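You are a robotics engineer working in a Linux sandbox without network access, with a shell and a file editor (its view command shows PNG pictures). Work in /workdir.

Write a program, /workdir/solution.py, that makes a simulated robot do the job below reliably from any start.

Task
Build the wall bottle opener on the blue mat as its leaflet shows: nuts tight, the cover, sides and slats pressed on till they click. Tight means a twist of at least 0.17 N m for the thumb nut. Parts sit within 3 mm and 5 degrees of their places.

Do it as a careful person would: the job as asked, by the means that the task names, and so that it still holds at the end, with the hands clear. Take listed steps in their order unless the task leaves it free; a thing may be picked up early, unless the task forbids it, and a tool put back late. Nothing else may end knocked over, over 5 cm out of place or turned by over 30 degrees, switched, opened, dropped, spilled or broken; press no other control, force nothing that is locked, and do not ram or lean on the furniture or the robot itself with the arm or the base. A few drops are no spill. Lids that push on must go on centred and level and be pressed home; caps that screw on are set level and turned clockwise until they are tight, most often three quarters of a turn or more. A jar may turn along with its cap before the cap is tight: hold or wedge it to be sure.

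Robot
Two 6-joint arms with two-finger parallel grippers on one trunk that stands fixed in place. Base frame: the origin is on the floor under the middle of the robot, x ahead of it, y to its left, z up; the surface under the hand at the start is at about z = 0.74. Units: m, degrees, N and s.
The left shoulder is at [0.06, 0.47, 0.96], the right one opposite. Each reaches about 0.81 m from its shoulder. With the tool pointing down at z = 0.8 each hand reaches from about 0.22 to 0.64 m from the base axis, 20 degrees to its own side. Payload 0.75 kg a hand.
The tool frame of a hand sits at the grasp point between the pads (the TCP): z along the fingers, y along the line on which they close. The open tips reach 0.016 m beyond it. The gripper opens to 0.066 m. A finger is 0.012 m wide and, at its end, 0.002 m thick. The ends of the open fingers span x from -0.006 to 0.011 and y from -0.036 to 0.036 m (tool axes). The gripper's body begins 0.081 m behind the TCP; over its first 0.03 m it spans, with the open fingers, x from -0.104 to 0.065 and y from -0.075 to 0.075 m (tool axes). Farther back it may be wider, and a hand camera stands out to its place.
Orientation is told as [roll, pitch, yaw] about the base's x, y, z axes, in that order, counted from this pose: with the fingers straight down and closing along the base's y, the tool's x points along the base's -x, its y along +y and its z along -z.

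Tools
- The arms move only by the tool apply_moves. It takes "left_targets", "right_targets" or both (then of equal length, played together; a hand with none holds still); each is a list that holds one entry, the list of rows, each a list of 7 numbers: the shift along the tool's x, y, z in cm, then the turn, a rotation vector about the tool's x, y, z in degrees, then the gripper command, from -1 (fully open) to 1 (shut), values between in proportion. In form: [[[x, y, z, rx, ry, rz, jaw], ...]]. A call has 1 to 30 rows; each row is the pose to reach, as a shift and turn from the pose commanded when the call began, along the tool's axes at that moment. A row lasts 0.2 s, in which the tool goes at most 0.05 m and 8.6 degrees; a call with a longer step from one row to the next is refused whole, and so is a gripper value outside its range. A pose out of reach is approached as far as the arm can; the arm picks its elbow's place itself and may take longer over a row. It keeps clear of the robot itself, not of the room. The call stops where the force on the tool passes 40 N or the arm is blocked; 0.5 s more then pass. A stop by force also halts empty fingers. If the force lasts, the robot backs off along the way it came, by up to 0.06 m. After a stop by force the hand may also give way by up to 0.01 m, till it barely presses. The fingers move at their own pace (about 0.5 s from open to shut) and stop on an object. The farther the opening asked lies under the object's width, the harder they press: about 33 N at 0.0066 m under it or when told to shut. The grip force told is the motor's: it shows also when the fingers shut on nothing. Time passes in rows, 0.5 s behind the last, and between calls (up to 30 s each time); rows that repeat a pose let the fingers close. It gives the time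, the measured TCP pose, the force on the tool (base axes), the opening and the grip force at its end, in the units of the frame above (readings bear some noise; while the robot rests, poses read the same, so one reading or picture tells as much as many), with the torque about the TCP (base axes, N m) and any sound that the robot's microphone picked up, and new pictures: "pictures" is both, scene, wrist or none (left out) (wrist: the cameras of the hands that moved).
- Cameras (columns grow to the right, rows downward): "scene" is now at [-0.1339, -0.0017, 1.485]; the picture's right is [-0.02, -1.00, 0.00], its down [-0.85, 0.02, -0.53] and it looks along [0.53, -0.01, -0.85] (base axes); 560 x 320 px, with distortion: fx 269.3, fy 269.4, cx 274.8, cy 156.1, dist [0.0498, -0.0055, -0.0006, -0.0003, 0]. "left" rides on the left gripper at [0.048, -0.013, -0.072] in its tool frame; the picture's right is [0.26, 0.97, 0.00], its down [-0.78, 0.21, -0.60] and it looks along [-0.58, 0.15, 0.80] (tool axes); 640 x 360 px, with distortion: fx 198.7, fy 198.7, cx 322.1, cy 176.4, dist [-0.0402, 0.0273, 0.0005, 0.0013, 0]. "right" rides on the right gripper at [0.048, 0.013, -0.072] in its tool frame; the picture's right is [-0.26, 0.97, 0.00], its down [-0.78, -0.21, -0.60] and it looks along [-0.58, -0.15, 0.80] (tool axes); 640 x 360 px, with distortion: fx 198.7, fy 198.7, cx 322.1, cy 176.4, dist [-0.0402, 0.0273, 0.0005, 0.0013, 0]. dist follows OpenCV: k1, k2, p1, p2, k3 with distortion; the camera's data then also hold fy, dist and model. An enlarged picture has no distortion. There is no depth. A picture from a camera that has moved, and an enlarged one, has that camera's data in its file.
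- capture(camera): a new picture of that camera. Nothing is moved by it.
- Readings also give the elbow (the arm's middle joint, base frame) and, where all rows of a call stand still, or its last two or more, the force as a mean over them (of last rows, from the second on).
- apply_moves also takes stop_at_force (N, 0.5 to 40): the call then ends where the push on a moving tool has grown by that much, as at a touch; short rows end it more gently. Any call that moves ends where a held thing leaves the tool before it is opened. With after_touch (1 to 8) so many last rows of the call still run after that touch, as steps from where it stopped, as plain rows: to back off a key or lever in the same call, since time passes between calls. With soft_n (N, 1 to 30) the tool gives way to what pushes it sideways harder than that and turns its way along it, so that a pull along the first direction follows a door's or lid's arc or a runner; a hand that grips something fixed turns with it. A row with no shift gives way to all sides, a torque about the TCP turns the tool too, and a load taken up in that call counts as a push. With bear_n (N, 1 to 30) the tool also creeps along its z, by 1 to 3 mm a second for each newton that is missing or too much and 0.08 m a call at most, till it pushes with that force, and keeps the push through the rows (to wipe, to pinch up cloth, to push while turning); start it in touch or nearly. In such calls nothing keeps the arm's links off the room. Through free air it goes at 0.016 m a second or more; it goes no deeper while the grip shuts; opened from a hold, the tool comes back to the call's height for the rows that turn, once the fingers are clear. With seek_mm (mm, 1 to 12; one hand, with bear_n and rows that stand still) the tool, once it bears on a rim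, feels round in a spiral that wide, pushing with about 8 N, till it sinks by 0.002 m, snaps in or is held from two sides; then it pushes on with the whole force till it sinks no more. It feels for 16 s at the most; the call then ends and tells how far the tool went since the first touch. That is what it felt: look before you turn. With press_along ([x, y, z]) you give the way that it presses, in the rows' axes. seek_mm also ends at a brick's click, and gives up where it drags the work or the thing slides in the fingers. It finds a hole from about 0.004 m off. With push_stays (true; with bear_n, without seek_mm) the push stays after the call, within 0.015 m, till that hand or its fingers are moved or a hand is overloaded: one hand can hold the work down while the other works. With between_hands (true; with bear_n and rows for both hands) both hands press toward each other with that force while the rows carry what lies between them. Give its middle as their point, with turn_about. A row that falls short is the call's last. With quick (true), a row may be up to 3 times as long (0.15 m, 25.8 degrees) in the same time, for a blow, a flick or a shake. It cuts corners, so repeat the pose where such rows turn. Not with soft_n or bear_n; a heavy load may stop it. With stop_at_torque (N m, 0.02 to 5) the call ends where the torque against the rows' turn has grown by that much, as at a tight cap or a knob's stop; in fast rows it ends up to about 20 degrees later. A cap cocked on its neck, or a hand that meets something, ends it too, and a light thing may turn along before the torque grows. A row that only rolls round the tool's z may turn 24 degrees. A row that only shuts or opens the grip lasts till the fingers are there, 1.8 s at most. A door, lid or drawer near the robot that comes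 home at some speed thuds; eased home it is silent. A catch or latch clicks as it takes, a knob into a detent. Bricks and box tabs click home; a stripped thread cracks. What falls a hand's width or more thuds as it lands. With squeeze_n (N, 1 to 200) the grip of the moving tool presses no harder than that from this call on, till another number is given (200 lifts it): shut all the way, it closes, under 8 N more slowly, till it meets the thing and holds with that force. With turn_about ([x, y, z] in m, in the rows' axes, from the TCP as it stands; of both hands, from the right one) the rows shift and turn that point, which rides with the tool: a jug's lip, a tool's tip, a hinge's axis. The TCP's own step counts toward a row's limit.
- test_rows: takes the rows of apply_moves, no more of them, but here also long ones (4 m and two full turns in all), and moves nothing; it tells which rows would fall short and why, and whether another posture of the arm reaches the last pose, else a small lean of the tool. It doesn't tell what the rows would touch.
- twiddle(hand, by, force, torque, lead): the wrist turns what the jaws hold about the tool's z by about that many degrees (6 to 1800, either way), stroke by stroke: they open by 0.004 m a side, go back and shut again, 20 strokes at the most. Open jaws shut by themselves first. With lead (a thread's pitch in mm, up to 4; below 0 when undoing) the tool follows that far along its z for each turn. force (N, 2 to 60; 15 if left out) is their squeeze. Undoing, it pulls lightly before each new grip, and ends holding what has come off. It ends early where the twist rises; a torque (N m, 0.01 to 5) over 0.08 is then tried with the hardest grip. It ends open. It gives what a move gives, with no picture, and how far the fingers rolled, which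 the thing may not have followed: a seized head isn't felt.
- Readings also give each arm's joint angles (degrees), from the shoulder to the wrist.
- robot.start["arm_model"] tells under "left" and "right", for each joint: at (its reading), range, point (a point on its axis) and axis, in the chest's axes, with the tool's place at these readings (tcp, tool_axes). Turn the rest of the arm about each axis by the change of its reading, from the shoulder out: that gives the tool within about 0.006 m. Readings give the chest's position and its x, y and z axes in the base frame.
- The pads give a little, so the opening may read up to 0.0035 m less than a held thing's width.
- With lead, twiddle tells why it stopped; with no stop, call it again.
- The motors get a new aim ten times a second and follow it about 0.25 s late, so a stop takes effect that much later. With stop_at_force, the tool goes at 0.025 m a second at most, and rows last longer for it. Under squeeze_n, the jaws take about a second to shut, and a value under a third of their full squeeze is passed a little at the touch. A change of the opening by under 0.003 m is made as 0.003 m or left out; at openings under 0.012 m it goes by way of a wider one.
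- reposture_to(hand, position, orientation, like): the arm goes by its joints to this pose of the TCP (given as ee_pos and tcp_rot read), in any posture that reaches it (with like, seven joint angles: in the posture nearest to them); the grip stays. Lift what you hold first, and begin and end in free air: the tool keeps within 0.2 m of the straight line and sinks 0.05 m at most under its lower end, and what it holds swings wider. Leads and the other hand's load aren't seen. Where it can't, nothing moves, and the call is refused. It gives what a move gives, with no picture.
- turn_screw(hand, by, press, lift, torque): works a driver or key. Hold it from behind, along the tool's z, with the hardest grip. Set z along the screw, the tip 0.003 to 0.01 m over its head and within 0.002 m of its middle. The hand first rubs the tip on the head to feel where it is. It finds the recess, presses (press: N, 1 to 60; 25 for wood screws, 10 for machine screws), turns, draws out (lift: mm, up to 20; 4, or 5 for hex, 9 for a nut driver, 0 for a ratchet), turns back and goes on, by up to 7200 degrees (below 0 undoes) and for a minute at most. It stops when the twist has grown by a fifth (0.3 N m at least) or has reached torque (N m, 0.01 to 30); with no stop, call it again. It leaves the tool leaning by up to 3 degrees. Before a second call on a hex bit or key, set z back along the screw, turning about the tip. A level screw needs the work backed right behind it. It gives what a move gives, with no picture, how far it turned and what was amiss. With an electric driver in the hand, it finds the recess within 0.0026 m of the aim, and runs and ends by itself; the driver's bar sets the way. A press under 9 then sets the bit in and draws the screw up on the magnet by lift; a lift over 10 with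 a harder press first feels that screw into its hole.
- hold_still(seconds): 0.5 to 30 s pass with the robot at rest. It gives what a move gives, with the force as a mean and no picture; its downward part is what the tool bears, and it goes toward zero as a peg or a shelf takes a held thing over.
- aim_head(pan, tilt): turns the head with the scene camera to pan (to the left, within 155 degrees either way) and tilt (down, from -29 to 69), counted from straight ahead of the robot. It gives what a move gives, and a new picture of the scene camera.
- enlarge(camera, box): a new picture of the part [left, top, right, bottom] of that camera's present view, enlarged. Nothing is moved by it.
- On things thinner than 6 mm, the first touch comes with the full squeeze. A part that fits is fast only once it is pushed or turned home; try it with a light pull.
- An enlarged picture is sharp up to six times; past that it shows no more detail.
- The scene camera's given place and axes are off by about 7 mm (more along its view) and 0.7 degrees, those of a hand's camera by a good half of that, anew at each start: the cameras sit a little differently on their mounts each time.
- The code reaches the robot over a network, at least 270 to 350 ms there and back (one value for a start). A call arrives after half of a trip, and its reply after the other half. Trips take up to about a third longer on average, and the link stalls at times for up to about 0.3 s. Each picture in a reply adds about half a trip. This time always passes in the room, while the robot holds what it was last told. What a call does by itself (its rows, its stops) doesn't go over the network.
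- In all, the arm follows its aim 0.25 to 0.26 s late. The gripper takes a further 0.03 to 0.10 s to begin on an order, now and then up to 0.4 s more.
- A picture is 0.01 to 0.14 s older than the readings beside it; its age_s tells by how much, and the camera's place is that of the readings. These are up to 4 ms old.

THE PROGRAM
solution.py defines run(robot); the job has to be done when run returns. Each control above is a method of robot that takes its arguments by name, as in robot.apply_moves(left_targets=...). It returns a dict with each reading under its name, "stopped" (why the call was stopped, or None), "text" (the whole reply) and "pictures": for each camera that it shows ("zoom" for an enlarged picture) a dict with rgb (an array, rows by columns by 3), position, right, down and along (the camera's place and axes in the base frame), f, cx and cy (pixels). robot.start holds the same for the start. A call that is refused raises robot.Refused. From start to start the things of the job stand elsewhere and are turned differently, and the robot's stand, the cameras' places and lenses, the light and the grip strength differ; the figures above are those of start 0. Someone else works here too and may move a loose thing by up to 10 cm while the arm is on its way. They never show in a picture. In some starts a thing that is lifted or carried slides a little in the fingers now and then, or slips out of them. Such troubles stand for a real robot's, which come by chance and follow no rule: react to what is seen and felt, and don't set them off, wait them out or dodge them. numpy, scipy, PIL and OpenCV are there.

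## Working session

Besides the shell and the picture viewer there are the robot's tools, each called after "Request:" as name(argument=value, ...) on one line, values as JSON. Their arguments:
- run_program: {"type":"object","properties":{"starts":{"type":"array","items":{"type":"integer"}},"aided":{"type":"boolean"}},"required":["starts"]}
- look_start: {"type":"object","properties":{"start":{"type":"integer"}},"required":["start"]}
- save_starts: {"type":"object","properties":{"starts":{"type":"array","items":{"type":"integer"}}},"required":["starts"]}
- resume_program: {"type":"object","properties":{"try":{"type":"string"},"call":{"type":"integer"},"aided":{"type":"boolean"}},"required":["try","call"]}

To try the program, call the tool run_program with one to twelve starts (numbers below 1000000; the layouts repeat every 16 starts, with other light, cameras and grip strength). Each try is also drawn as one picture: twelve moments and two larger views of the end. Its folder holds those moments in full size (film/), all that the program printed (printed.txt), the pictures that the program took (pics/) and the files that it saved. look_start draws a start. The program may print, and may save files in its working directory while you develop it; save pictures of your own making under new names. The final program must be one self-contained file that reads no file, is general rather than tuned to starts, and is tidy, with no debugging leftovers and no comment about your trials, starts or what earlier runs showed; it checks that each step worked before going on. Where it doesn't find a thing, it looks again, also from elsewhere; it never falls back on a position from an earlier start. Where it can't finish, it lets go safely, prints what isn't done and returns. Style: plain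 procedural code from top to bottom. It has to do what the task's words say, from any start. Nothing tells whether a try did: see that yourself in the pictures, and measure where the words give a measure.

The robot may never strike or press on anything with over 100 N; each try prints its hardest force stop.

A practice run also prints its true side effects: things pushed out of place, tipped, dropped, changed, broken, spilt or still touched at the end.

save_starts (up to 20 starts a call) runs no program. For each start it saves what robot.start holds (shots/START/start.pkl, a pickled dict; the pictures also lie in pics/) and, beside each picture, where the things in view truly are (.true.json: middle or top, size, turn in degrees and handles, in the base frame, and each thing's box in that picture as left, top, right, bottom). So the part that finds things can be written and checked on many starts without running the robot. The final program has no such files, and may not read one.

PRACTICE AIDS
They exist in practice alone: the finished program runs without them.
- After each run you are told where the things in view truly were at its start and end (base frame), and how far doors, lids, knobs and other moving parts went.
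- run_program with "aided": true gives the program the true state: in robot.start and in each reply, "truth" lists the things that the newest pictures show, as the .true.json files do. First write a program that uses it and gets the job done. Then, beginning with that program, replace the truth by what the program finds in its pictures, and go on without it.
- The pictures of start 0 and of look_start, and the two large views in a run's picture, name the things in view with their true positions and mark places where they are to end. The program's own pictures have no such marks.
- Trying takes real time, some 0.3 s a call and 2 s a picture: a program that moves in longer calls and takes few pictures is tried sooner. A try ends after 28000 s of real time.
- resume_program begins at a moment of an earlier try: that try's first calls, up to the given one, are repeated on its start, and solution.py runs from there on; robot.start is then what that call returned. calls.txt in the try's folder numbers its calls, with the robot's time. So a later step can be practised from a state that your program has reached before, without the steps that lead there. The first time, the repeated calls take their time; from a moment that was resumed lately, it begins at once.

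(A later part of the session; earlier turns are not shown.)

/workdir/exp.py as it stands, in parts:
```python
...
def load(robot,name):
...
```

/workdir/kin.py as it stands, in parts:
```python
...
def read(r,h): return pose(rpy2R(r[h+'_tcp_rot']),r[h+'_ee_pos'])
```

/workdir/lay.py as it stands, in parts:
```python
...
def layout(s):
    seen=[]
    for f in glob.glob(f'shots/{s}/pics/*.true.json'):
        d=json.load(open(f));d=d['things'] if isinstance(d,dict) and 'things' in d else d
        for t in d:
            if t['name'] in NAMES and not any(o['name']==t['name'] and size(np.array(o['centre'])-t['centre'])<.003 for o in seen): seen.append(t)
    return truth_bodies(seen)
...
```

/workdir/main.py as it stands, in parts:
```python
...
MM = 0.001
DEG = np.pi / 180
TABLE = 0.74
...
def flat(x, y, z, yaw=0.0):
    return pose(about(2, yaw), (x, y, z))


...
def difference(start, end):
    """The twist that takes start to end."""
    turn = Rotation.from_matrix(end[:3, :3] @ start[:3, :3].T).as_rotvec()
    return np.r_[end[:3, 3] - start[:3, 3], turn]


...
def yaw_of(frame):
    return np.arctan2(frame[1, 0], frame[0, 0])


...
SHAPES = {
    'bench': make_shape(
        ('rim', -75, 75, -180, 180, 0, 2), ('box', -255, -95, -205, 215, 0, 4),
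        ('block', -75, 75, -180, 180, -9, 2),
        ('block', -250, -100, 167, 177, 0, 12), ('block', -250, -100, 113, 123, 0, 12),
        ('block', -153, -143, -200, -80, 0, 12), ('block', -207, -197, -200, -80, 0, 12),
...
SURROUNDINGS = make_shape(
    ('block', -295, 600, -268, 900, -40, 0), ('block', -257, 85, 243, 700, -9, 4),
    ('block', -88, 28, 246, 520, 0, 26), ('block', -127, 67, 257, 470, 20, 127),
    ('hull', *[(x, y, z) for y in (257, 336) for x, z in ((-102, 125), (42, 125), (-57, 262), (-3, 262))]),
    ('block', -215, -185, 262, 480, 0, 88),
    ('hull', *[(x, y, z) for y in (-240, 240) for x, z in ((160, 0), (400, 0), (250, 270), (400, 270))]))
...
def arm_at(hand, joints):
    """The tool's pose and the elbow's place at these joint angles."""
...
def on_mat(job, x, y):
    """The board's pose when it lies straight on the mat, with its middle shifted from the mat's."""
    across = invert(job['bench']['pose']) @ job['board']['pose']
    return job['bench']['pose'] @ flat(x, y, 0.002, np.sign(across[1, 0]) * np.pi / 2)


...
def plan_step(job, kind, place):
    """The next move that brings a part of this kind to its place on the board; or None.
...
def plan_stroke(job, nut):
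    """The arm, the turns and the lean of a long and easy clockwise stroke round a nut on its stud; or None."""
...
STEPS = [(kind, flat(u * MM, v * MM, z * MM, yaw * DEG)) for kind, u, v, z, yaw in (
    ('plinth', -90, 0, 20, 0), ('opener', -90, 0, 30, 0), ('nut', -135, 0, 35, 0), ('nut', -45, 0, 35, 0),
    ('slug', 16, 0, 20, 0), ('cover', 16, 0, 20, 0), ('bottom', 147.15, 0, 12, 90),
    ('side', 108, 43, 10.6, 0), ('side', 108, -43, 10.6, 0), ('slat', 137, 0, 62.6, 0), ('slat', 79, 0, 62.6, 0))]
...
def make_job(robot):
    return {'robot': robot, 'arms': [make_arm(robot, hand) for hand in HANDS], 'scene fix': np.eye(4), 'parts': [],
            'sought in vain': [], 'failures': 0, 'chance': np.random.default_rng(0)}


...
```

View /workdir/v/a.png

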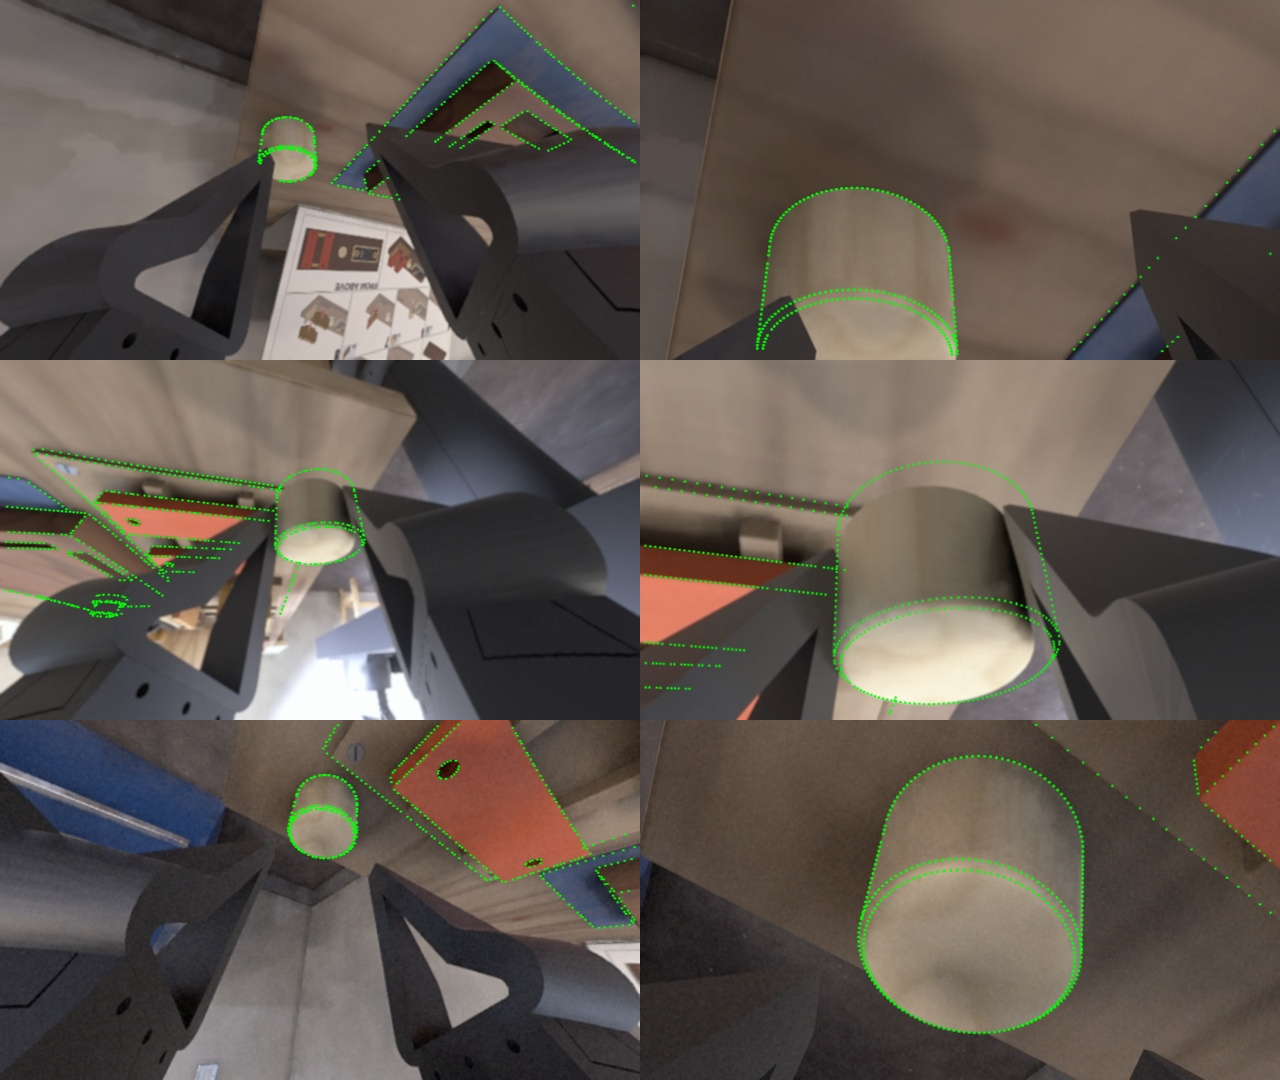

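```bash
cd /workdir; cat > t_mv.py <<'E'
from main import *
import pickle,sys,glob
np.set_printoptions(precision=2,suppress=True,linewidth=200)
def moves(run):
    out=[]
    with open(run+'/moves.pkl','rb') as f:
        while 1:
            try:out.append(pickle.load(f))
            except EOFError:return out
def terr(m): return difference(arm_at(m['hand'],m['path'][-1])[0],arm_at(m['hand'],m['q'])[0])
if __name__=='__main__':
  for m in moves(sys.argv[1]):
    if int(sys.argv[2])<=m['n']<=int(sys.argv[3]):
        print(m['n'],m['hand'][0],'dq',(m['path'][-1]-m['q0'])/DEG,'lead',(m['aim']-m['q'])/DEG,'err',terr(m)[:3]*1e3,m['held'])
E
python3 t_mv.py runs/027_start1 404 446 | cut -c1-190; python3 - <<'E'
import pickle,glob,sys
sys.path.insert(0,'/workdir')
from main import *
np.set_printoptions(precision=1,suppress=True,linewidth=200)
for s in (0,1,2,3,5,6):
    j=pickle.load(open(glob.glob('/workdir/runs/027_start%d/s0_*.pkl'%s)[0],'rb'))
    print(s,*[difference(np.eye(4),a['fingers'])*np.r_[[1e3]*3,[57.3]*3] for a in j['arms']])
E
head -8 runs/027_start5/log.txt
```

```text
407 l dq [ 0.   -3.68 -0.55 -2.62  3.62  3.4 ] lead [-0.12 -2.88 -0.12 -0.05 -0.92  0.75] err [-1.88  0.86 -0.42] None
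410 l dq [ 28.46 -72.66  43.6  -32.72  46.93  46.39] lead [ 1.79 -0.66  0.09 -0.52 -0.08  2.86] err [-5.8 -2.6  1.6] None
411 r dq [ 21.74  81.22 -53.53   6.16 -46.74 -14.71] lead [ 0.24 -0.38 -1.25  0.18 -0.36  0.  ] err [-2.87  0.17 -2.59] None
414 r dq [-2.74  6.29 -9.09  1.48  2.72 -2.9 ] lead [-0.23 -0.53 -1.11  0.27  0.13 -0.36] err [-0.45 -1.05 -2.65] None
415 r dq [ 0.05  1.11 -0.27  0.05 -1.02 -0.23] lead [ 0.24 -0.9  -0.36 -0.11 -0.73 -0.01] err [ 0.22  0.75 -1.99] None
416 r dq [ 0.03 -1.75  0.66 -0.32  0.88  0.29] lead [ 0.16 -2.34 -0.48 -0.29  0.37  0.7 ] err [-2.35 -1.85 -6.95] None
417 r dq [ 0.03  0.91 -0.68 -0.04 -0.75  0.21] lead [ 0.18 -0.59 -1.05 -0.22 -0.14  0.69] err [0.52 0.05 0.21] None
419 r dq [ 0.   -3.54 -0.13 -0.13  3.68  0.19] lead [ 0.1  -2.4  -0.91 -0.15  0.05  0.34] err [-0.14 -1.01 -3.19] cover
421 r dq [ 13.02 -21.7   42.72  26.47   0.53 -96.  ] lead [ 0.06 -0.23 -1.06  0.01  0.15  0.18] err [1.43 0.85 3.19] cover
426 r dq [-2.02  3.23  1.6   6.14 -3.61 -8.59] lead [-0.13 -0.42 -0.28  0.17  0.28  0.17] err [ 1.77 -0.79  0.05] cover
427 r dq [ 0.13  1.55 -0.31  0.77 -0.55 -0.74] lead [ 0.28 -0.38 -0.8   0.36  0.03  0.01] err [1.43 1.92 1.98] cover
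430 r dq [-0.   -4.72 -0.04 -2.73  3.97  3.82] lead [ 0.08 -1.87 -0.72  0.3   0.17  0.08] err [1.43 0.11 1.26] None
434 r dq [-29.54 -61.7   17.85 -38.05  43.72 119.59] lead [ 0.18 -0.47 -0.33 -0.14  0.44  0.87] err [-2.6 -1.9  3.1] None
436 l dq [-50.66  81.17 -51.78   0.   -50.37  22.28] lead [-0.45 -1.54  0.2  -0.06 -1.13  0.82] err [ 3.57  2.34 -4.71] None
439 l dq [-0.36  1.68  1.08 -0.06 -3.22 -0.61] lead [-0.48 -1.77  1.7  -0.61 -1.88  0.9 ] err [ 3.77  2.36 -3.84] None
440 l dq [-0.32  0.74  0.53 -0.59 -1.98  0.46] lead [-0.48 -1.77  1.72 -0.63 -1.58  1.41] err [ 3.88  1.11 -2.4 ] None
441 l dq [-0.32 -1.83  0.61 -0.21  1.    0.05] lead [-0.45 -3.54  1.86 -0.64 -1.4   1.21] err [ 3.37  1.16 -3.84] None
442 l dq [-0.29  0.69  0.54 -0.33 -1.65  0.2 ] lead [-0.46 -1.77  1.72 -0.37 -1.85  1.02] err [3.38 0.11 0.5 ] None
443 l dq [-0.3  -1.55  0.61  0.13  0.9  -0.38] lead [-0.43 -3.61  1.93 -0.32 -1.2   0.83] err [ 4.17 -0.84 -1.34] None
444 l dq [-0.27  0.84  0.61 -0.42 -1.26  0.32] lead [-0.45 -1.9   1.87 -0.61 -1.63  1.26] err [ 4.38 -1.69  2.3 ] None
445 l dq [-0.29 -3.97  0.68  0.13  3.75 -0.33] lead [-0.42 -3.39  1.63 -0.08 -0.8   0.44] err [ 3.74 -1.86  1.56] None
0 [ 1.5  0.3 -0.3  0.1 -0.  -0.2] [ 6.6  3.4 -3.9 -0.1 -0.1 -0.1]
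1 [ 4.7 -0.5  2.2  0.4  0.2 -0.2] [0. 0. 0. 0. 0. 0.]
2 [ 3.7 -4.6 -3.4  0.2  0.   0. ] [ 9.2 -2.1 -5.9 -0.6  0.3  0.1]
3 [ 1.   1.1 -0.1  0.1 -0.2 -0.3] [ 6.3  4.1  0.3 -0.1 -0.3 -0.1]
5 [ 2.   1.9 -4.5 -0.2 -0.1  0. ] [0. 0. 0. 0. 0. 0.]
6 [-5.1  4.3  0.3 -0.1 -0.1 -0.5] [-0.7 -1.  -0.4 -0.3 -0.3  0.3]
#16 L1 ok x1 m0.80 brd 0.79/229 cam 10.8/2.4 
#18 L2 ok x1 m0.80 brd 0.84/213 cam 0.4/0.3 
#20 L3 ok x2 m0.69 brd 0.76/233 cam 1.1/0.1 
#25 L4 ok x2 m0.64 brd 0.76/322 cam 15.4/3.1 
#25 MISSING []
#25 PLAN plinth ('fit', 'left', 0.8, 15, array([ 0., -0.,  4.]))
#25 take_hold
 #31 L5 ok x1 m0.78 brd 0.89/25 cam 1.5/0.3 plinth 0.96/298 true [-145. -215.   15.] err [-0.1  0.   0.2] tilt 0/0
```

```bash
cd /workdir; cat > t_mv2.py <<'E'
from t_mv import *
import re
import matplotlib;matplotlib.use('Agg')
E
python3 -c "import matplotlib" 2>&1; cat > t_mv2.py <<'E'
from t_mv import *
import re
for run in sys.argv[1:]:
    stop=min([int(x) for x in re.findall(r'#(\d+) !! None stopped',open(run+'/log.txt').read())]+[1e9])
    for h in HANDS:
        M=[m for m in moves(run) if m['hand']==h and (h=='right' or m['n']<stop)]
        if len(M)<10:continue
        E=np.array([terr(m)[:3] for m in M])*1e3;print(run,h,len(M),'rms err',np.sqrt((E**2).mean(0)))
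        L=np.array([m['aim']-m['q'] for m in M])/DEG;Q=np.array([m['q'] for m in M])
        last=np.array([np.diff([m['q0'],*m['path']],axis=0)[-1]*len(m['path']) for m in M])/DEG;D=np.array([m['q']-m['q0'] for m in M])/DEG
        for j in range(6):
            o=''
            for sg in(-1,1):
                k=(last[:,j]*sg>0.5)&(D[:,j]*sg>0.3)
                if k.sum()>2:o+='  %+d: n%2d %5.2f sd %.2f'%(sg,k.sum(),np.median(L[k,j]),L[k,j].std())
            print('   j%d'%j,o)
E
python3 t_mv2.py runs/027_start0 runs/027_start6 runs/027_start2
```

```text
Traceback (most recent call last):
  File "<string>", line 1, in <module>
    import matplotlib
ModuleNotFoundError: No module named 'matplotlib'
runs/027_start0 left 61 rms err [0.97 0.92 2.24]
   j0   +1: n 5  0.38 sd 0.09
   j1   -1: n12 -2.00 sd 0.29  +1: n18 -0.46 sd 0.25
   j2   -1: n12 -1.07 sd 0.39  +1: n12 -0.23 sd 0.26
   j3   -1: n 9 -0.15 sd 0.20  +1: n 5  0.17 sd 0.14
   j4   -1: n21 -0.18 sd 0.27  +1: n 8  0.25 sd 0.12
   j5   -1: n11 -0.34 sd 0.15  +1: n 9  0.18 sd 0.23
runs/027_start0 right 64 rms err [0.96 1.04 2.32]
   j0   -1: n 8 -0.42 sd 0.16  +1: n 5  0.37 sd 0.15
   j1   -1: n19 -2.41 sd 0.67  +1: n29 -0.74 sd 0.21
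   j2   -1: n20 -0.31 sd 0.32  +1: n13  0.54 sd 0.36
   j3   -1: n20 -0.31 sd 0.33  +1: n20  0.34 sd 0.43
   j4   -1: n31 -0.48 sd 0.25  +1: n19 -0.18 sd 0.31
   j5   -1: n24 -0.42 sd 0.40  +1: n21  0.57 sd 0.32
runs/027_start6 left 61 rms err [0.83 0.86 2.15]
   j0   -1: n 3 -0.27 sd 0.06  +1: n 4  0.29 sd 0.05
   j1   -1: n10 -2.23 sd 0.37  +1: n17 -0.48 sd 0.13
   j2   -1: n15 -0.95 sd 0.34  +1: n10  0.01 sd 0.23
   j3   -1: n 7 -0.21 sd 0.23  +1: n 6  0.21 sd 0.16
   j4   -1: n18 -0.18 sd 0.25  +1: n 9 -0.11 sd 0.21
   j5   -1: n 9 -0.44 sd 0.16  +1: n10  0.38 sd 0.21
runs/027_start6 right 62 rms err [1.12 1.18 2.31]
   j0   -1: n 7 -0.11 sd 0.15  +1: n 4  0.32 sd 0.20
   j1   -1: n17 -1.92 sd 0.62  +1: n31 -0.45 sd 0.11
   j2   -1: n21 -1.24 sd 0.23  +1: n11 -0.16 sd 0.20
   j3   -1: n19 -0.01 sd 0.29  +1: n21  0.32 sd 0.18
   j4   -1: n26 -0.17 sd 0.22  +1: n18  0.21 sd 0.25
   j5   -1: n22 -0.39 sd 0.26  +1: n20  0.27 sd 0.37
runs/027_start2 left 87 rms err [1.05 0.94 2.9 ]
   j0   +1: n 4  0.28 sd 0.06
   j1   -1: n15 -2.28 sd 0.71  +1: n23 -0.56 sd 0.39
   j2   -1: n18 -0.81 sd 0.66  +1: n12  0.26 sd 0.67
   j3   -1: n 8 -0.18 sd 0.23  +1: n 7  0.29 sd 0.15
   j4   -1: n17 -0.24 sd 0.39  +1: n14  0.03 sd 0.27
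   j5   -1: n15 -0.33 sd 0.16  +1: n11  0.20 sd 0.28
```

```bash
cd /workdir; awk '/PLAN slug/{n=1} /PLAN cover/{n=0} n' runs/027_start0/log.txt | cut -c1-160 | awk '/bear/{b++; if(b%4!=1)next} 1' | head -30;  echo; awk '/PLAN slug/{n=1} /PLAN cover/{n=0} n' runs/027_start5/log.txt | cut -c1-160 | awk '/bear/{b++; if(b%6!=1)next} 1' | head -50
```

```text
#395 PLAN slug ('fit', 'left', 1.4, 20, array([-0., -0., 12.]))
#395 take_hold
 #399 L46 ok x2 m0.69 brd 0.00/0 cam 1.0/0.1 slug 0.77/254 true [-106. -245.    8.] err [ 0.2 -2.1 -0.3] tilt 0/0
#407 L47 ok x1 m0.76 brd 0.74/485 cam 0.4/0.3 slug 0.77/238 true [16. -1. 56.] err [-0.8 -0.1  0.6] tilt 1/1 at [ 1.1  1.  26.6  0.5 -0.7 -0.5]
#408 lower_onto
 #411 L48 ok x1 m0.74 brd 0.68/425 cam 0.2/0.0 slug 0.83/238 true [14. -1. 40.] err [-0.3 -0.3  0.6] tilt 0/0 at [ 2.5  0.7 10.6  0.3 -0.2  0.5]
 #413   bear 4 [ 0.8  0.3  3.7  0.  -0.2 -0.1] [3.1, -3.7, 4.3]
 #416 L49 ok x1 m0.75 brd 0.70/420 cam 0.3/0.0 slug 0.84/238 true [16.  0. 37.] err [ 0.3  0.7 -0.1] tilt 0/0 at [-0.5 -0.6  6.9  0.  -0.3  0.1]
#421 L50 ok x1 m0.77 brd 0.75/478 cam 0.2/0.1 slug 0.78/238 true [15. -2. 55.] err [ 0.1  1.3 -0. ] tilt 1/1 at [ 1.2  0.4 25.   0.2 -0.7 -0. ]
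#422 lower_onto
 #425 L51 BAD x2 m0.65 brd 0.68/438 cam 0.4/0.1 slug 0.46/237 true [14. -2. 43.] err [0.5 1.2 0.1] tilt 0/0 at [ 1.5  0.2 13.4 -0.2 -0.3 -0.2]
#425 lower_onto FALSE
#430 L52 ok x1 m0.77 brd 0.75/499 cam 0.2/0.0 slug 0.77/238 true [16. -2. 61.] err [ 0.2  1.1 -0.1] tilt 0/0 at [ 0.   0.8 30.9  0.   0.1 -0.1]
#431 lower_onto
 #434 L53 ok x1 m0.75 brd 0.71/471 cam 0.3/0.0 slug 0.80/238 true [16.  0. 46.] err [0.1 0.7 0.6] tilt 0/1 at [-0.4 -0.8 16.6 -0.3  0.2  0.2]
 #439 L54 ok x1 m0.74 brd 0.69/421 cam 0.2/0.0 slug 0.82/238 true [16.  1. 37.] err [ 0.2 -0.3  0.3] tilt 0/0 at [-0.6 -0.7  7.3 -0.3  0.1 -0.1]
#441 FAILED slug
#441 free_hand
 #441 put_down
  #445 L55 ok x1 m0.71 brd 0.00/0 cam 2.0/0.4 slug 0.77/238 true [-106. -243.   46.] err [ 0.3 -3.1  0.5] tilt 0/0
  #451 L56 ok x1 m0.76 brd 0.00/0 cam 2.1/0.2 slug 0.78/252 true [-106. -242.    8.] err [ 0.6 -6.   0.3] tilt 0/0
#451 survey
#458 PLAN slug ('fit', 'left', 1.9, 20, array([ 0., -0., 12.]))
#458 take_hold
 #462 L57 ok x1 m0.75 brd 0.00/0 cam 0.6/0.0 slug 0.78/254 true [-106. -242.    8.] err [ 1.  -5.6  0.5] tilt 0/0
#470 L58 ok x1 m0.76 brd 0.71/469 cam 0.2/0.3 slug 0.79/238 true [11. -2. 53.] err [-0.2 -0.4  0.2] tilt 1/1 at [ 5.9  1.8 23.2  0.5 -1.  -0. ]
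#471 lower_onto
 #474 L59 ok x1 m0.75 brd 0.70/410 cam 0.3/0.1 slug 0.83/238 true [13. -1. 39.] err [0.7 0.1 0.1] tilt 1/1 at [ 2.4  0.1  9.1  0.3 -0.6 -0.3]
 #476   bear 4 [ 0.3 -0.1  4.6  0.1  0.2  0. ] [0.6, -1.5, 4.7]
 #479 L60 ok x1 m0.73 brd 0.68/403 cam 0.2/0.0 slug 0.78/239 true [15.  0. 37.] err [ 0.2 -0.4 -0.3] tilt 0/0 at [ 0.7  0.1  6.7  0.3 -0.4  0.1]

#397 PLAN slug ('fit', 'left', 1.0, 15, array([ 0., -0., 12.]))
#397 take_hold
 #400 L43 ok x2 m0.64 brd 0.74/50 cam 1.3/0.1 slug 0.82/251 true [  47. -229.    8.] err [0.8 0.6 0.5] tilt 0/0
#408 L44 ok x2 m0.70 brd 0.72/488 cam 1.3/0.4 slug 0.80/245 true [17. -3. 57.] err [ 0.5 -0.8  0.5] tilt 0/0 at [-1.7 -3.2 27.5  0.4  0.2  0.1]
#409 lower_onto
 #412 L45 ok x1 m0.71 brd 0.71/483 cam 0.3/0.1 slug 0.84/245 true [15.  0. 44.] err [ 0.6 -0.2  0.2] tilt 0/0 at [-0.1  0.5 14.2  0.   0.   0.1]
 #414   bear 4 [-0.8  0.5  5.   0.2 -0.2 -0. ] [-4.4, 2.2, 4.3]
 #417 L46 ok x2 m0.55 brd 0.35/465 cam 0.2/0.1 slug 0.83/245 true [16.  0. 37.] err [-0.7  2.2 -0.2] tilt 1/0 at [1.5 2.3 6.8 0.4 0.8 3. ]
#422 L47 ok x2 m0.55 brd 0.36/479 cam 1.1/0.2 slug 0.81/245 true [16. -3. 59.] err [ 0.5  2.8 -0.1] tilt 1/1 at [ 0.6 -0.1 29.   0.5 -0.8  0.5]
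#423 lower_onto
 #426 L48 ok x2 m0.56 brd 0.34/463 cam 0.2/0.1 slug 0.86/245 true [17. -2. 45.] err [ 0.   2.6 -0.1] tilt 1/0 at [ 1.5 -0.  14.9  0.3 -0.3  0.1]
 #432   bear 4 [ 1.1  0.5  7.7  0.2  0.4 -0.1] [6.6, -6.7, -1.0]
 #438   bear 4 [-2.4  0.4  7.6  0.3  0.3 -0.1] [-10.7, 7.8, 3.9]
 #444   bear 4 [ 2.9 -0.6  7.6  0.2  0.2  0.3] [-4.1, 2.5, 4.1]
 #450   bear 4 [-1.7  2.5  7.6  0.3  0.3 -0.2] [11.8, -7.0, -0.4]
 #456   bear 4 [ 0.7 -2.7  7.4  0.2  0.1 -0.2] [-13.7, 7.5, 5.7]
#459 lower_onto FALSE
#464 L49 ok x2 m0.55 brd 0.37/490 cam 0.8/0.1 slug 0.80/245 true [18. -4. 60.] err [0.1 2.5 0.4] tilt 0/0 at [ 0.5 -2.2 30.4  0.2 -0.3 -0.3]
#465 lower_onto
 #468 L50 ok x2 m0.55 brd 0.34/484 cam 0.5/0.1 slug 0.86/245 true [16. -3. 45.] err [ 0.7  1.8 -0.1] tilt 0/1 at [-0.2 -0.9 14.9 -0.  -0.1 -0.1]
 #472   bear 4 [-0.7  0.6  7.5  0.1  0.4  0.2] [-3.9, 4.2, 7.1]
 #478   bear 4 [-1.8 -0.3  7.6  0.2  0.3  0.2] [-11.7, 9.3, 6.2]
 #484   bear 4 [ 2.7 -1.6  7.7  0.   0.1 -0.3] [8.8, -7.2, 1.9]
 #490   bear 4 [-3.1  0.7  7.8  0.3  0.3 -0.3] [-12.1, 8.3, 6.2]
 #496   bear 4 [ 2.5 -2.7  7.8 -0.2  0.4 -0.3] [-14.6, 7.6, 6.0]
#498 lower_onto FALSE
#500 FAILED slug
#500 free_hand
 #500 put_down
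  #504 L51 ok x2 m0.71 brd 0.56/102 cam 1.9/0.4 slug 0.80/245 true [ -67. -187.   50.] err [11.6  0.1  1. ] tilt 1/1
  #510 L52 ok x2 m0.68 brd 0.59/110 cam 0.4/0.1 slug 0.75/252 true [ -70. -186.   12.] err [11.   0.5  0.4] tilt 0/0
#510 survey
#515 PLAN slug ('fit', 'left', 1.1, 20, array([ 0.,  0., 12.]))
#515 take_hold
 #519 L53 ok x1 m0.72 brd 0.79/72 cam 2.3/0.3 slug 0.77/259 true [ -70. -186.   12.] err [-0.8 -1.4  1.5] tilt 0/0
#527 L54 ok x1 m0.75 brd 0.71/463 cam 1.1/0.2 slug 0.80/236 true [ 5. -3. 53.] err [0.4 0.7 0.1] tilt 1/1 at [-8.9  6.7 23.1  0.2  0.7 -0. ]
#528 lower_onto
 #531 L55 ok x1 m0.73 brd 0.69/466 cam 0.3/0.1 slug 0.84/236 true [13. -1. 41.] err [0.5 0.9 0.5] tilt 1/1 at [-2.2  1.6 11.5 -0.   0.8  0.2]
 #536 L56 ok x1 m0.73 brd 0.67/478 cam 0.2/0.0 slug 0.78/236 true [15.  0. 36.] err [ 0.4 -0.5  0.7] tilt 0/0 at [-0.5  0.4  6.7  0.3  0.4  0.1]
#541 L57 ok x1 m0.74 brd 0.73/493 cam 0.2/0.1 slug 0.79/236 true [15. -1. 58.] err [ 0.5  0.3 -0.4] tilt 0/0 at [-0.5  0.3 27.6  0.2  0.1 -0.1]
#542 lower_onto
 #545 L58 ok x1 m0.75 brd 0.72/465 cam 0.4/0.0 slug 0.84/236 true [15.  0. 45.] err [ 0.9 -0.5  0.5] tilt 0/0 at [-0.1  0.  15.5  0.  -0.   0.2]
 #548   bear 2.5 [-0.5  0.3  7.4  0.   0.4  0. ] [-5.6, 2.2, -3.4]
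 #550 L59 ok x1 m0.75 brd 0.68/486 cam 0.0/0.0 slug 0.85/236 true [17.  0. 38.] err [-0.7 -0.2 -0.1] tilt 0/0 at [ 0.3 -0.1  7.9  0.1  0.3  0.2]
#555 L60 ok x1 m0.74 brd 0.73/508 cam 0.4/0.0 slug 0.80/236 true [16.  0. 58.] err [0.1 0.2 0. ] tilt 0/0 at [ 0.6  0.3 28.   0.1 -0.1  0.2]
#556 lower_onto
 #559 L61 ok x1 m0.75 brd 0.70/476 cam 0.1/0.1 slug 0.84/236 true [17. -1. 46.] err [-0.6  0.2 -0.3] tilt 0/0 at [-0.  -0.6 15.7 -0.1 -0.2  0.1]
 #565 L62 ok x1 m0.74 brd 0.68/460 cam 0.1/0.1 slug 0.84/190 true [16. -1. 34.] err [-0.3  0.2  0.3] tilt 0/0 at [-0.5  0.   4.3  0.1  0.2  0.4]
#565 push_down
#570 L63 ok x1 m0.72 brd 0.73/455 cam 0.3/0.1 slug 0.85/201 true [16.  0. 30.] err [-0.3 -0.3  0.4] tilt 0/0
```

```bash
cd /workdir; awk '/PLAN side/{n=1} /PLAN slat/{n=0} n' runs/027_start0/log.txt | cut -c1-160 | awk '/bear/{b++; if(b%5!=1)next} 1' | head -75
```

```text
#562 PLAN side ('slide', 'left', 0.7, 30, array([16., -0., 36.]))
#562 slide_board
 #562 take_hold
  #566 L76 ok x1 m0.78 brd 0.76/190 cam 0.3/0.1 board 0.76/190 true [-0.  0. 24.] err [0.  0.  0.5] tilt 0/0
 #570   bear 1 [5.4 9.7 0.2 0.5 0.5 1. ] [-15.1, 16.7, 8.0]
 #577 L77 ok x1 m0.77 brd 0.80/190 cam 0.3/0.1 
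#577 PLAN side ('slide', 'left', 0.9, 30, array([16., -0., 36.]))
#577 slide_board
 #577 take_hold
  #579 L78 ok x1 m0.75 brd 0.72/192 cam 0.2/0.1 board 0.72/192 true [ 0. -0. 24.] err [-0.   0.   0.5] tilt 0/0
 #584   bear 1 [18.  19.4  0.5  0.6 -0.1  2.2] [-11.1, 18.0, 5.3]
 #589 L79 ok x1 m0.76 brd 0.74/189 cam 0.3/0.0 
#589 PLAN side ('slide', 'left', 0.9, 30, array([16., -0., 36.]))
#589 slide_board
 #589 take_hold
  #591 L80 ok x1 m0.78 brd 0.78/186 cam 0.2/0.0 board 0.78/186 true [ 0.  0. 24.] err [0.  0.  0.5] tilt 0/0
 #603 L81 ok x1 m0.76 brd 0.78/183 cam 0.2/0.0 
#603 PLAN side ('slide', 'left', 0.9, 30, array([16., -0., 36.]))
#603 slide_board
 #603 take_hold
  #605 L82 ok x1 m0.76 brd 0.74/191 cam 0.1/0.0 board 0.74/191 true [ 0.  0. 24.] err [-0.   0.   0.5] tilt 0/0
 #609   bear 1 [ 9.1  8.6  0.1  0.  -0.2  1. ] [2.8, 1.0, 5.0]
 #615 L83 ok x1 m0.77 brd 0.79/182 cam 0.3/0.0 
#615 PLAN side ('slide', 'left', 0.9, 30, array([16.,  0., 36.]))
#615 slide_board
 #615 take_hold
  #617 L84 ok x1 m0.76 brd 0.75/195 cam 0.2/0.1 board 0.75/195 true [ 0.  0. 24.] err [0.  0.  0.5] tilt 0/0
 #623   bear 1 [22.6 21.5  0.2  0.4 -0.2  2.4] [-2.5, 11.4, 3.5]
 #627 L85 ok x1 m0.78 brd 0.83/180 cam 0.1/0.0 
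#627 PLAN side ('slide', 'left', 0.9, 30, array([16.,  0., 36.]))
#627 slide_board
 #627 take_hold
  #629 L86 ok x1 m0.76 brd 0.74/191 cam 0.3/0.0 board 0.74/191 true [ 0.  0. 24.] err [-0.   0.   0.5] tilt 0/0
 #639 L87 ok x1 m0.76 brd 0.76/188 cam 0.1/0.0 
#639 PLAN side ('slide', 'left', 0.9, 30, array([16.,  0., 36.]))
#639 slide_board
 #639 take_hold
  #641 L88 ok x1 m0.75 brd 0.74/191 cam 0.2/0.0 board 0.74/191 true [ 0.  0. 24.] err [-0.   0.   0.5] tilt 0/0
 #646   bear 1 [15.  14.6  0.3  0.4 -0.2  2. ] [-6.5, 11.8, 4.1]
 #651 L89 ok x1 m0.79 brd 0.84/179 cam 0.1/0.0 
#651 PLAN side ('slide', 'left', 0.9, 30, array([16.,  0., 36.]))
#651 slide_board
 #651 take_hold
  #653 L90 ok x1 m0.77 brd 0.77/191 cam 0.1/0.0 board 0.77/191 true [ 0.  0. 24.] err [-0.   0.   0.5] tilt 0/0
 #663 L91 ok x1 m0.75 brd 0.75/185 cam 0.3/0.0 
#663 PLAN side ('slide', 'left', 0.9, 30, array([16.,  0., 36.]))
#663 slide_board
 #663 take_hold
  #665 L92 ok x1 m0.78 brd 0.81/188 cam 0.3/0.0 board 0.81/188 true [ 0.  0. 24.] err [-0.   0.   0.5] tilt 0/0
 #669   bear 1 [ 7.4  7.3  0.1 -0.1  0.   1.2] [-2.0, 4.2, 5.3]
 #675 L93 ok x1 m0.79 brd 0.84/173 cam 0.3/0.0 
#675 PLAN side ('slide', 'left', 0.9, 30, array([16.,  0., 36.]))
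#675 slide_board
 #675 take_hold
  #677 L94 ok x1 m0.78 brd 0.78/195 cam 0.2/0.0 board 0.78/195 true [ 0.  0. 24.] err [-0.  -0.   0.5] tilt 0/0
 #682 !! pop None []
 #683 !! snap None []
 #683   bear 1 [19.8 19.6  0.2  0.4 -0.   2.5] [-8.4, 16.8, 4.2]
 #687 L95 ok x1 m0.77 brd 0.77/191 cam 0.1/0.0 
#687 PLAN side ('slide', 'left', 0.9, 30, array([16.,  0., 36.]))
#687 slide_board
 #687 take_hold
  #689 L96 ok x1 m0.77 brd 0.76/192 cam 0.2/0.0 board 0.76/192 true [ 0. -0. 24.] err [-0.   0.   0.5] tilt 0/0
 #699 L97 ok x1 m0.76 brd 0.76/190 cam 0.3/0.0 
#699 PLAN side ('slide', 'left', 0.9, 30, array([16.,  0., 36.]))
#699 slide_board
 #699 take_hold
  #701 L98 ok x1 m0.78 brd 0.77/191 cam 0.1/0.0 board 0.77/191 true [ 0. -0. 24.] err [-0.   0.   0.5] tilt 0/0
 #706   bear 1 [13.8 14.9  0.2  0.3 -0.1  2. ] [-7.3, 12.2, 5.7]
 #711 L99 ok x1 m0.77 brd 0.77/190 cam 0.0/0.0 
#711 PLAN side ('slide', 'left', 0.9, 30, array([16.,  0., 36.]))
#711 slide_board
 #711 take_hold
  #713 L100 ok x1 m0.78 brd 0.79/190 cam 0.2/0.0 board 0.79/190 true [ 0. -0. 24.] err [-0.   0.   0.5] tilt 0/0
 #723 L101 ok x1 m0.77 brd 0.78/188 cam 0.2/0.0 
```

```bash
cd /workdir; cat lay.py; cat > t_pl2.py <<'E'
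from lay import *
import main,sys
class R: start=pickle.load(open('shots/0/start.pkl','rb'))
def mk(s):
    B=layout(s);board=[b for b in B if b['kind']=='board'][0];c=[b for b in B if b['kind']=='bottom'][0]['pose']
    M=flat(c[0,3]+.122,c[1,3],TABLE)
    if sum(b['kind']=='nut' for b in B)<2:B.append({'kind':'nut','shape':SHAPES['nut'],'pose':flat(.501,.043,TABLE)})
    return dict(make_job(R),board=board,bench={'kind':'bench','shape':SHAPES['bench'],'pose':M},surroundings={'kind':'s','shape':SURROUNDINGS,'pose':M},parts=[dict(b,state='loose') for b in B if b is not board])
def through(job):
    out=[]
    for k,place in STEPS:
        o=''
        for i in range(3):
            pl=plan_step(job,k,place)
            if pl is None:o='---';p=[p for p in job['parts'] if p['kind']==k and p['state']=='loose'][0];p.update(pose=job['board']['pose']@place,state='set',place=place);break
            p=pl['part'];p['pose']=pl['goal']
            if pl['move']=='rest':o+='R';continue
            p.update(state='set',place=place);o+='%s%.0f'%(pl['arm']['hand'][0],pl['cost'])
            if k=='nut':a=plan_stroke(job,p);o+='~-' if a is None else '~%d'%((len(a[1])-1)//4)
            break
        out.append('%-6s'%o)
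    return ''.join(out)
if __name__=='__main__':
  main.plan_slide=lambda *a:None
  for s in map(int,sys.argv[1:]):
    job=mk(s);M=job['bench']['pose'];print(s,M[:2,3],(job['board']['pose'][:2,3]-M[:2,3])*1e3,np.round(yaw_of(job['board']['pose'])/DEG))
    for c in (None,(-19,-15),(-19,15),(-30,-30),(-30,30)):
        job=mk(s)
        if c:job['board']['pose']=on_mat(job,c[0]*MM,c[1]*MM)
        print('   %-11s'%str(c),through(job),flush=True)
E
(python3 t_pl2.py 0 1 2 4 5 7 > /tmp/p1.txt &  python3 t_pl2.py 8 9 10 11 12 13 14 > /tmp/p2.txt; wait); cat /tmp/p1.txt /tmp/p2.txt
```

```text
from col import *
import json
def layout(s):
    seen=[]
    for f in glob.glob(f'shots/{s}/pics/*.true.json'):
        d=json.load(open(f));d=d['things'] if isinstance(d,dict) and 'things' in d else d
        for t in d:
            if t['name'] in NAMES and not any(o['name']==t['name'] and size(np.array(o['centre'])-t['centre'])<.003 for o in seen): seen.append(t)
    return truth_bodies(seen)
if __name__=='__main__':
    for s in range(16):
        B=sorted(layout(s),key=lambda b:b['kind'])
        print(s,' '.join('%s(%.0f,%.0f,%.0f%s)'%(b['kind'][:3],*(b['pose'][:3,3]*1e3-(0,0,740)),'' if b['kind'] in ROUND else ';%.0f'%(yaw_of(b['pose'])/DEG)) for b in B))
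0 [0.53 0.04] [0. 0.] -90.0
   None        l1    l1    l1~5  l3~4  l2    r2    r0    r3    r0    r1    r1    
   (-19, -15)  l1    l1    l1~5  l2~4  l2    r1    r0    r1    r0    r0    r1    
   (-19, 15)   l1    l1    l1~5  l3~5  l1    r2    r0    r2    r0    r0    r1    
   (-30, -30)  l1    l1    l1~5  l2~4  l2    r1    r0    r1    r0    r0    r0    
   (-30, 30)   l1    l1    l1~4  l5~5  l1    r2    r0    r2    r0    r1    r1    
1 [0.53 0.14] [0. 0.] -90.0
   None        l1    l1    l1~5  l3~5  l2    Rl1   l3    l5    l1    l3    l1    
   (-19, -15)  l1    l1    l1~5  l2~5  l2    Rl1   l3    l3    l0    r2    l1    
   (-19, 15)   l1    l1    l2~5  l3~5  l2    Rl1   l1    l2    l0    l2    l1    
   (-30, -30)  l1    l1    l1~5  l1~5  l2    Rl1   r3    l3    l0    r1    l1    
   (-30, 30)   l1    l1    l3~4  ---   l2    Rl1   l1    l1    l0    l1    l1    
2 [0.58 0.04] [0. 0.] -90.0
   None        l3    l4    l1~3  Rl1~3 r5    r4    r1    ---   r1    r1    r2    
   (-19, -15)  l2    l2    l1~4  l4~3  r3    r3    r1    ---   r0    r1    r1    
   (-19, 15)   l1    l2    l2~5  l3~3  r4    r4    r1    ---   r1    r1    r2    
   (-30, -30)  l2    l3    l1~4  ---   r3    r2    r1    r4    r0    r0    r1    
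   (-30, 30)   l1    l4    l4~5  ---   r5    r4    r1    ---   r1    r1    r2    
4 [ 0.58 -0.01] [-14. -23.] -93.0
   None        ---   ---   l1~2  Rl2~2 r2    r1    r0    r2    r0    r0    r1    
   (-19, -15)  l11   Rl8   l1~3  ---   r2    r1    r0    r4    r0    r0    r1    
   (-19, 15)   l9    l6    l3~3  ---   r2    r2    r0    r10   r0    r1    r1    
   (-30, -30)  l6    l6    l1~3  Rl1~2 r2    r1    r0    r1    r0    r0    r0    
   (-30, 30)   l2    l2    ---   ---   r3    r2    r0    r5    r0    r1    r1    
5 [0.58 0.14] [0. 0.] -90.0
   None        l1    l1    l1~5  l4~4  l1    Rl1   l8    ---   l1    l6    l2    
   (-19, -15)  l1    l1    l1~5  l2~5  l1    Rl1   ---   ---   l1    r3    l1    
   (-19, 15)   l1    l1    l2~5  l3~5  l1    Rl1   l3    ---   l1    l2    l2    
   (-30, -30)  l1    l1    l1~5  l2~5  l1    Rl1   ---   ---   l1    r2    l2    
   (-30, 30)   l1    l1    l2~4  l4~5  l1    Rl1   l2    l6    l0    l2    l1    
7 [0.58 0.09] [0. 0.] -90.0
   None        l1    l1    l0~5  l1~4  Rl3   Rl2   r3    ---   r3    r2    l5    
   (-19, -15)  l1    l1    l0~5  l1~4  r6    r5    r3    ---   r2    r1    r4    
   (-19, 15)   l1    l1    l0~5  l3~4  Rl3   Rl2   r3    ---   l2    r2    l2    
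   (-30, -30)  l1    l1    l0~5  l1~4  r7    r3    r3    ---   r1    r1    r2    
   (-30, 30)   l1    l1    l0~5  l4~5  Rl3   Rl2   r3    ---   l1    r2    l1    
8 [0.53 0.14] [0. 0.] -90.0
   None        l1    l1    l0~5  l2~5  Rl1   Rl1   l3    l5    l1    l2    l1    
   (-19, -15)  l1    l1    l0~5  l2~5  Rl1   Rl1   l3    l3    l0    r1    l1    
   (-19, 15)   l1    l1    l0~5  l3~5  Rl1   Rl1   l1    l2    l0    l1    l1    
   (-30, -30)  l1    l1    l0~5  l2~5  Rl1   r4    r3    l3    l0    r1    l1    
   (-30, 30)   l1    l1    l0~4  l2~5  Rl1   Rl1   l1    l1    l0    l1    l1    
9 [0.58 0.09] [0. 0.] -90.0
   None        l1    l2    l1~5  l4~4  Rl3   Rl2   r3    ---   r3    r2    Rl5   
   (-19, -15)  l1    l1    l1~5  l3~4  Rl3   Rl2   r3    ---   r2    r1    r3    
   (-19, 15)   l1    l1    l2~5  l3~4  Rl3   Rl2   r3    ---   l2    r2    Rl2   
   (-30, -30)  l1    l1    l1~5  l2~4  r4    r5    r3    ---   r1    r1    r2    
   (-30, 30)   l1    l1    l3~5  ---   Rl3   Rl1   r3    ---   l1    r2    Rl2   
10 [0.53 0.04] [ 7. -8.] 96.0
   None        r8    Rr9   Rr1~4 l2~3  r4    Rl1   l0    l0    l2    l1    Rl2   
   (-19, -15)  r7    Rr8   Rr1~5 l2~3  r3    r2    l0    l0    l1    l1    Rl2   
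   (-19, 15)   r7    l7    Rr1~4 l3~3  r4    r4    l0    l0    l1    l1    Rl2   
   (-30, -30)  r7    Rr8   Rr1~5 l2~3  r2    r1    l0    l0    l1    l1    Rl2   
   (-30, 30)   l5    l3    l2~4  l4~3  r4    Rl0   l3    l0    l1    l1    Rl2   
11 [0.53 0.14] [0. 0.] -90.0
   None        l1    l1    l1~5  l4~5  Rl1   Rl1   l3    l5    l1    l2    l1    
   (-19, -15)  l1    l1    l1~5  l3~5  Rl1   Rl1   l3    l3    l0    r1    l1    
   (-19, 15)   l1    l1    l1~5  l4~5  Rl1   Rl1   l1    l2    l0    l1    l1    
   (-30, -30)  l1    l1    l1~5  l2~5  Rl1   Rl1   r3    l3    l0    r1    l1    
   (-30, 30)   l1    l1    l1~4  l4~5  Rl1   Rl1   l1    l1    l0    l1    l1    
12 [ 0.53 -0.06] [ 26. -13.] -91.0
   None        ---   ---   l3~1  ---   r1    r1    r0    r1    r0    r0    r0    
   (-19, -15)  r5    l9    l3~3  ---   ---   r0    r0    r0    r0    r0    r0    
   (-19, 15)   l7    l9    Rl0~4 ---   ---   r1    r0    r0    r0    r0    r0    
   (-30, -30)  r4    l5    l3~3  ---   ---   r0    r0    r0    r0    r0    r0    
   (-30, 30)   l3    l5    l5~2  ---   ---   r1    r0    r0    r0    r0    r0    
13 [0.53 0.04] [0. 0.] -90.0
   None        l1    l1    l1~5  l3~4  r3    r2    r0    r3    r0    r0    r1    
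   (-19, -15)  l1    l1    l1~5  l2~4  r2    r1    r0    r1    r0    r0    r1    
   (-19, 15)   l1    l1    l2~5  l3~5  r2    r2    r0    r2    r0    r0    r1    
   (-30, -30)  l1    l1    l1~5  l2~4  r2    r1    r0    r1    r0    r0    r0    
   (-30, 30)   l1    l1    l2~4  l4~5  r3    r2    r0    r2    r0    r0    r1    
14 [0.53 0.04] [0. 0.] -90.0
   None        l1    l1    l2~5  ---   r3    r2    r0    r3    r0    r1    r1    
   (-19, -15)  l1    l1    l2~5  ---   r2    r1    r0    r1    r0    r1    r1    
   (-19, 15)   l1    l1    l3~5  ---   r2    r2    r0    r2    r0    r1    r1    
   (-30, -30)  l1    l1    l2~5  ---   r2    r1    r0    r1    r0    r1    r0    
   (-30, 30)   l1    l1    l4~4  ---   r3    r2    r0    r2    r0    r1    r1    
```

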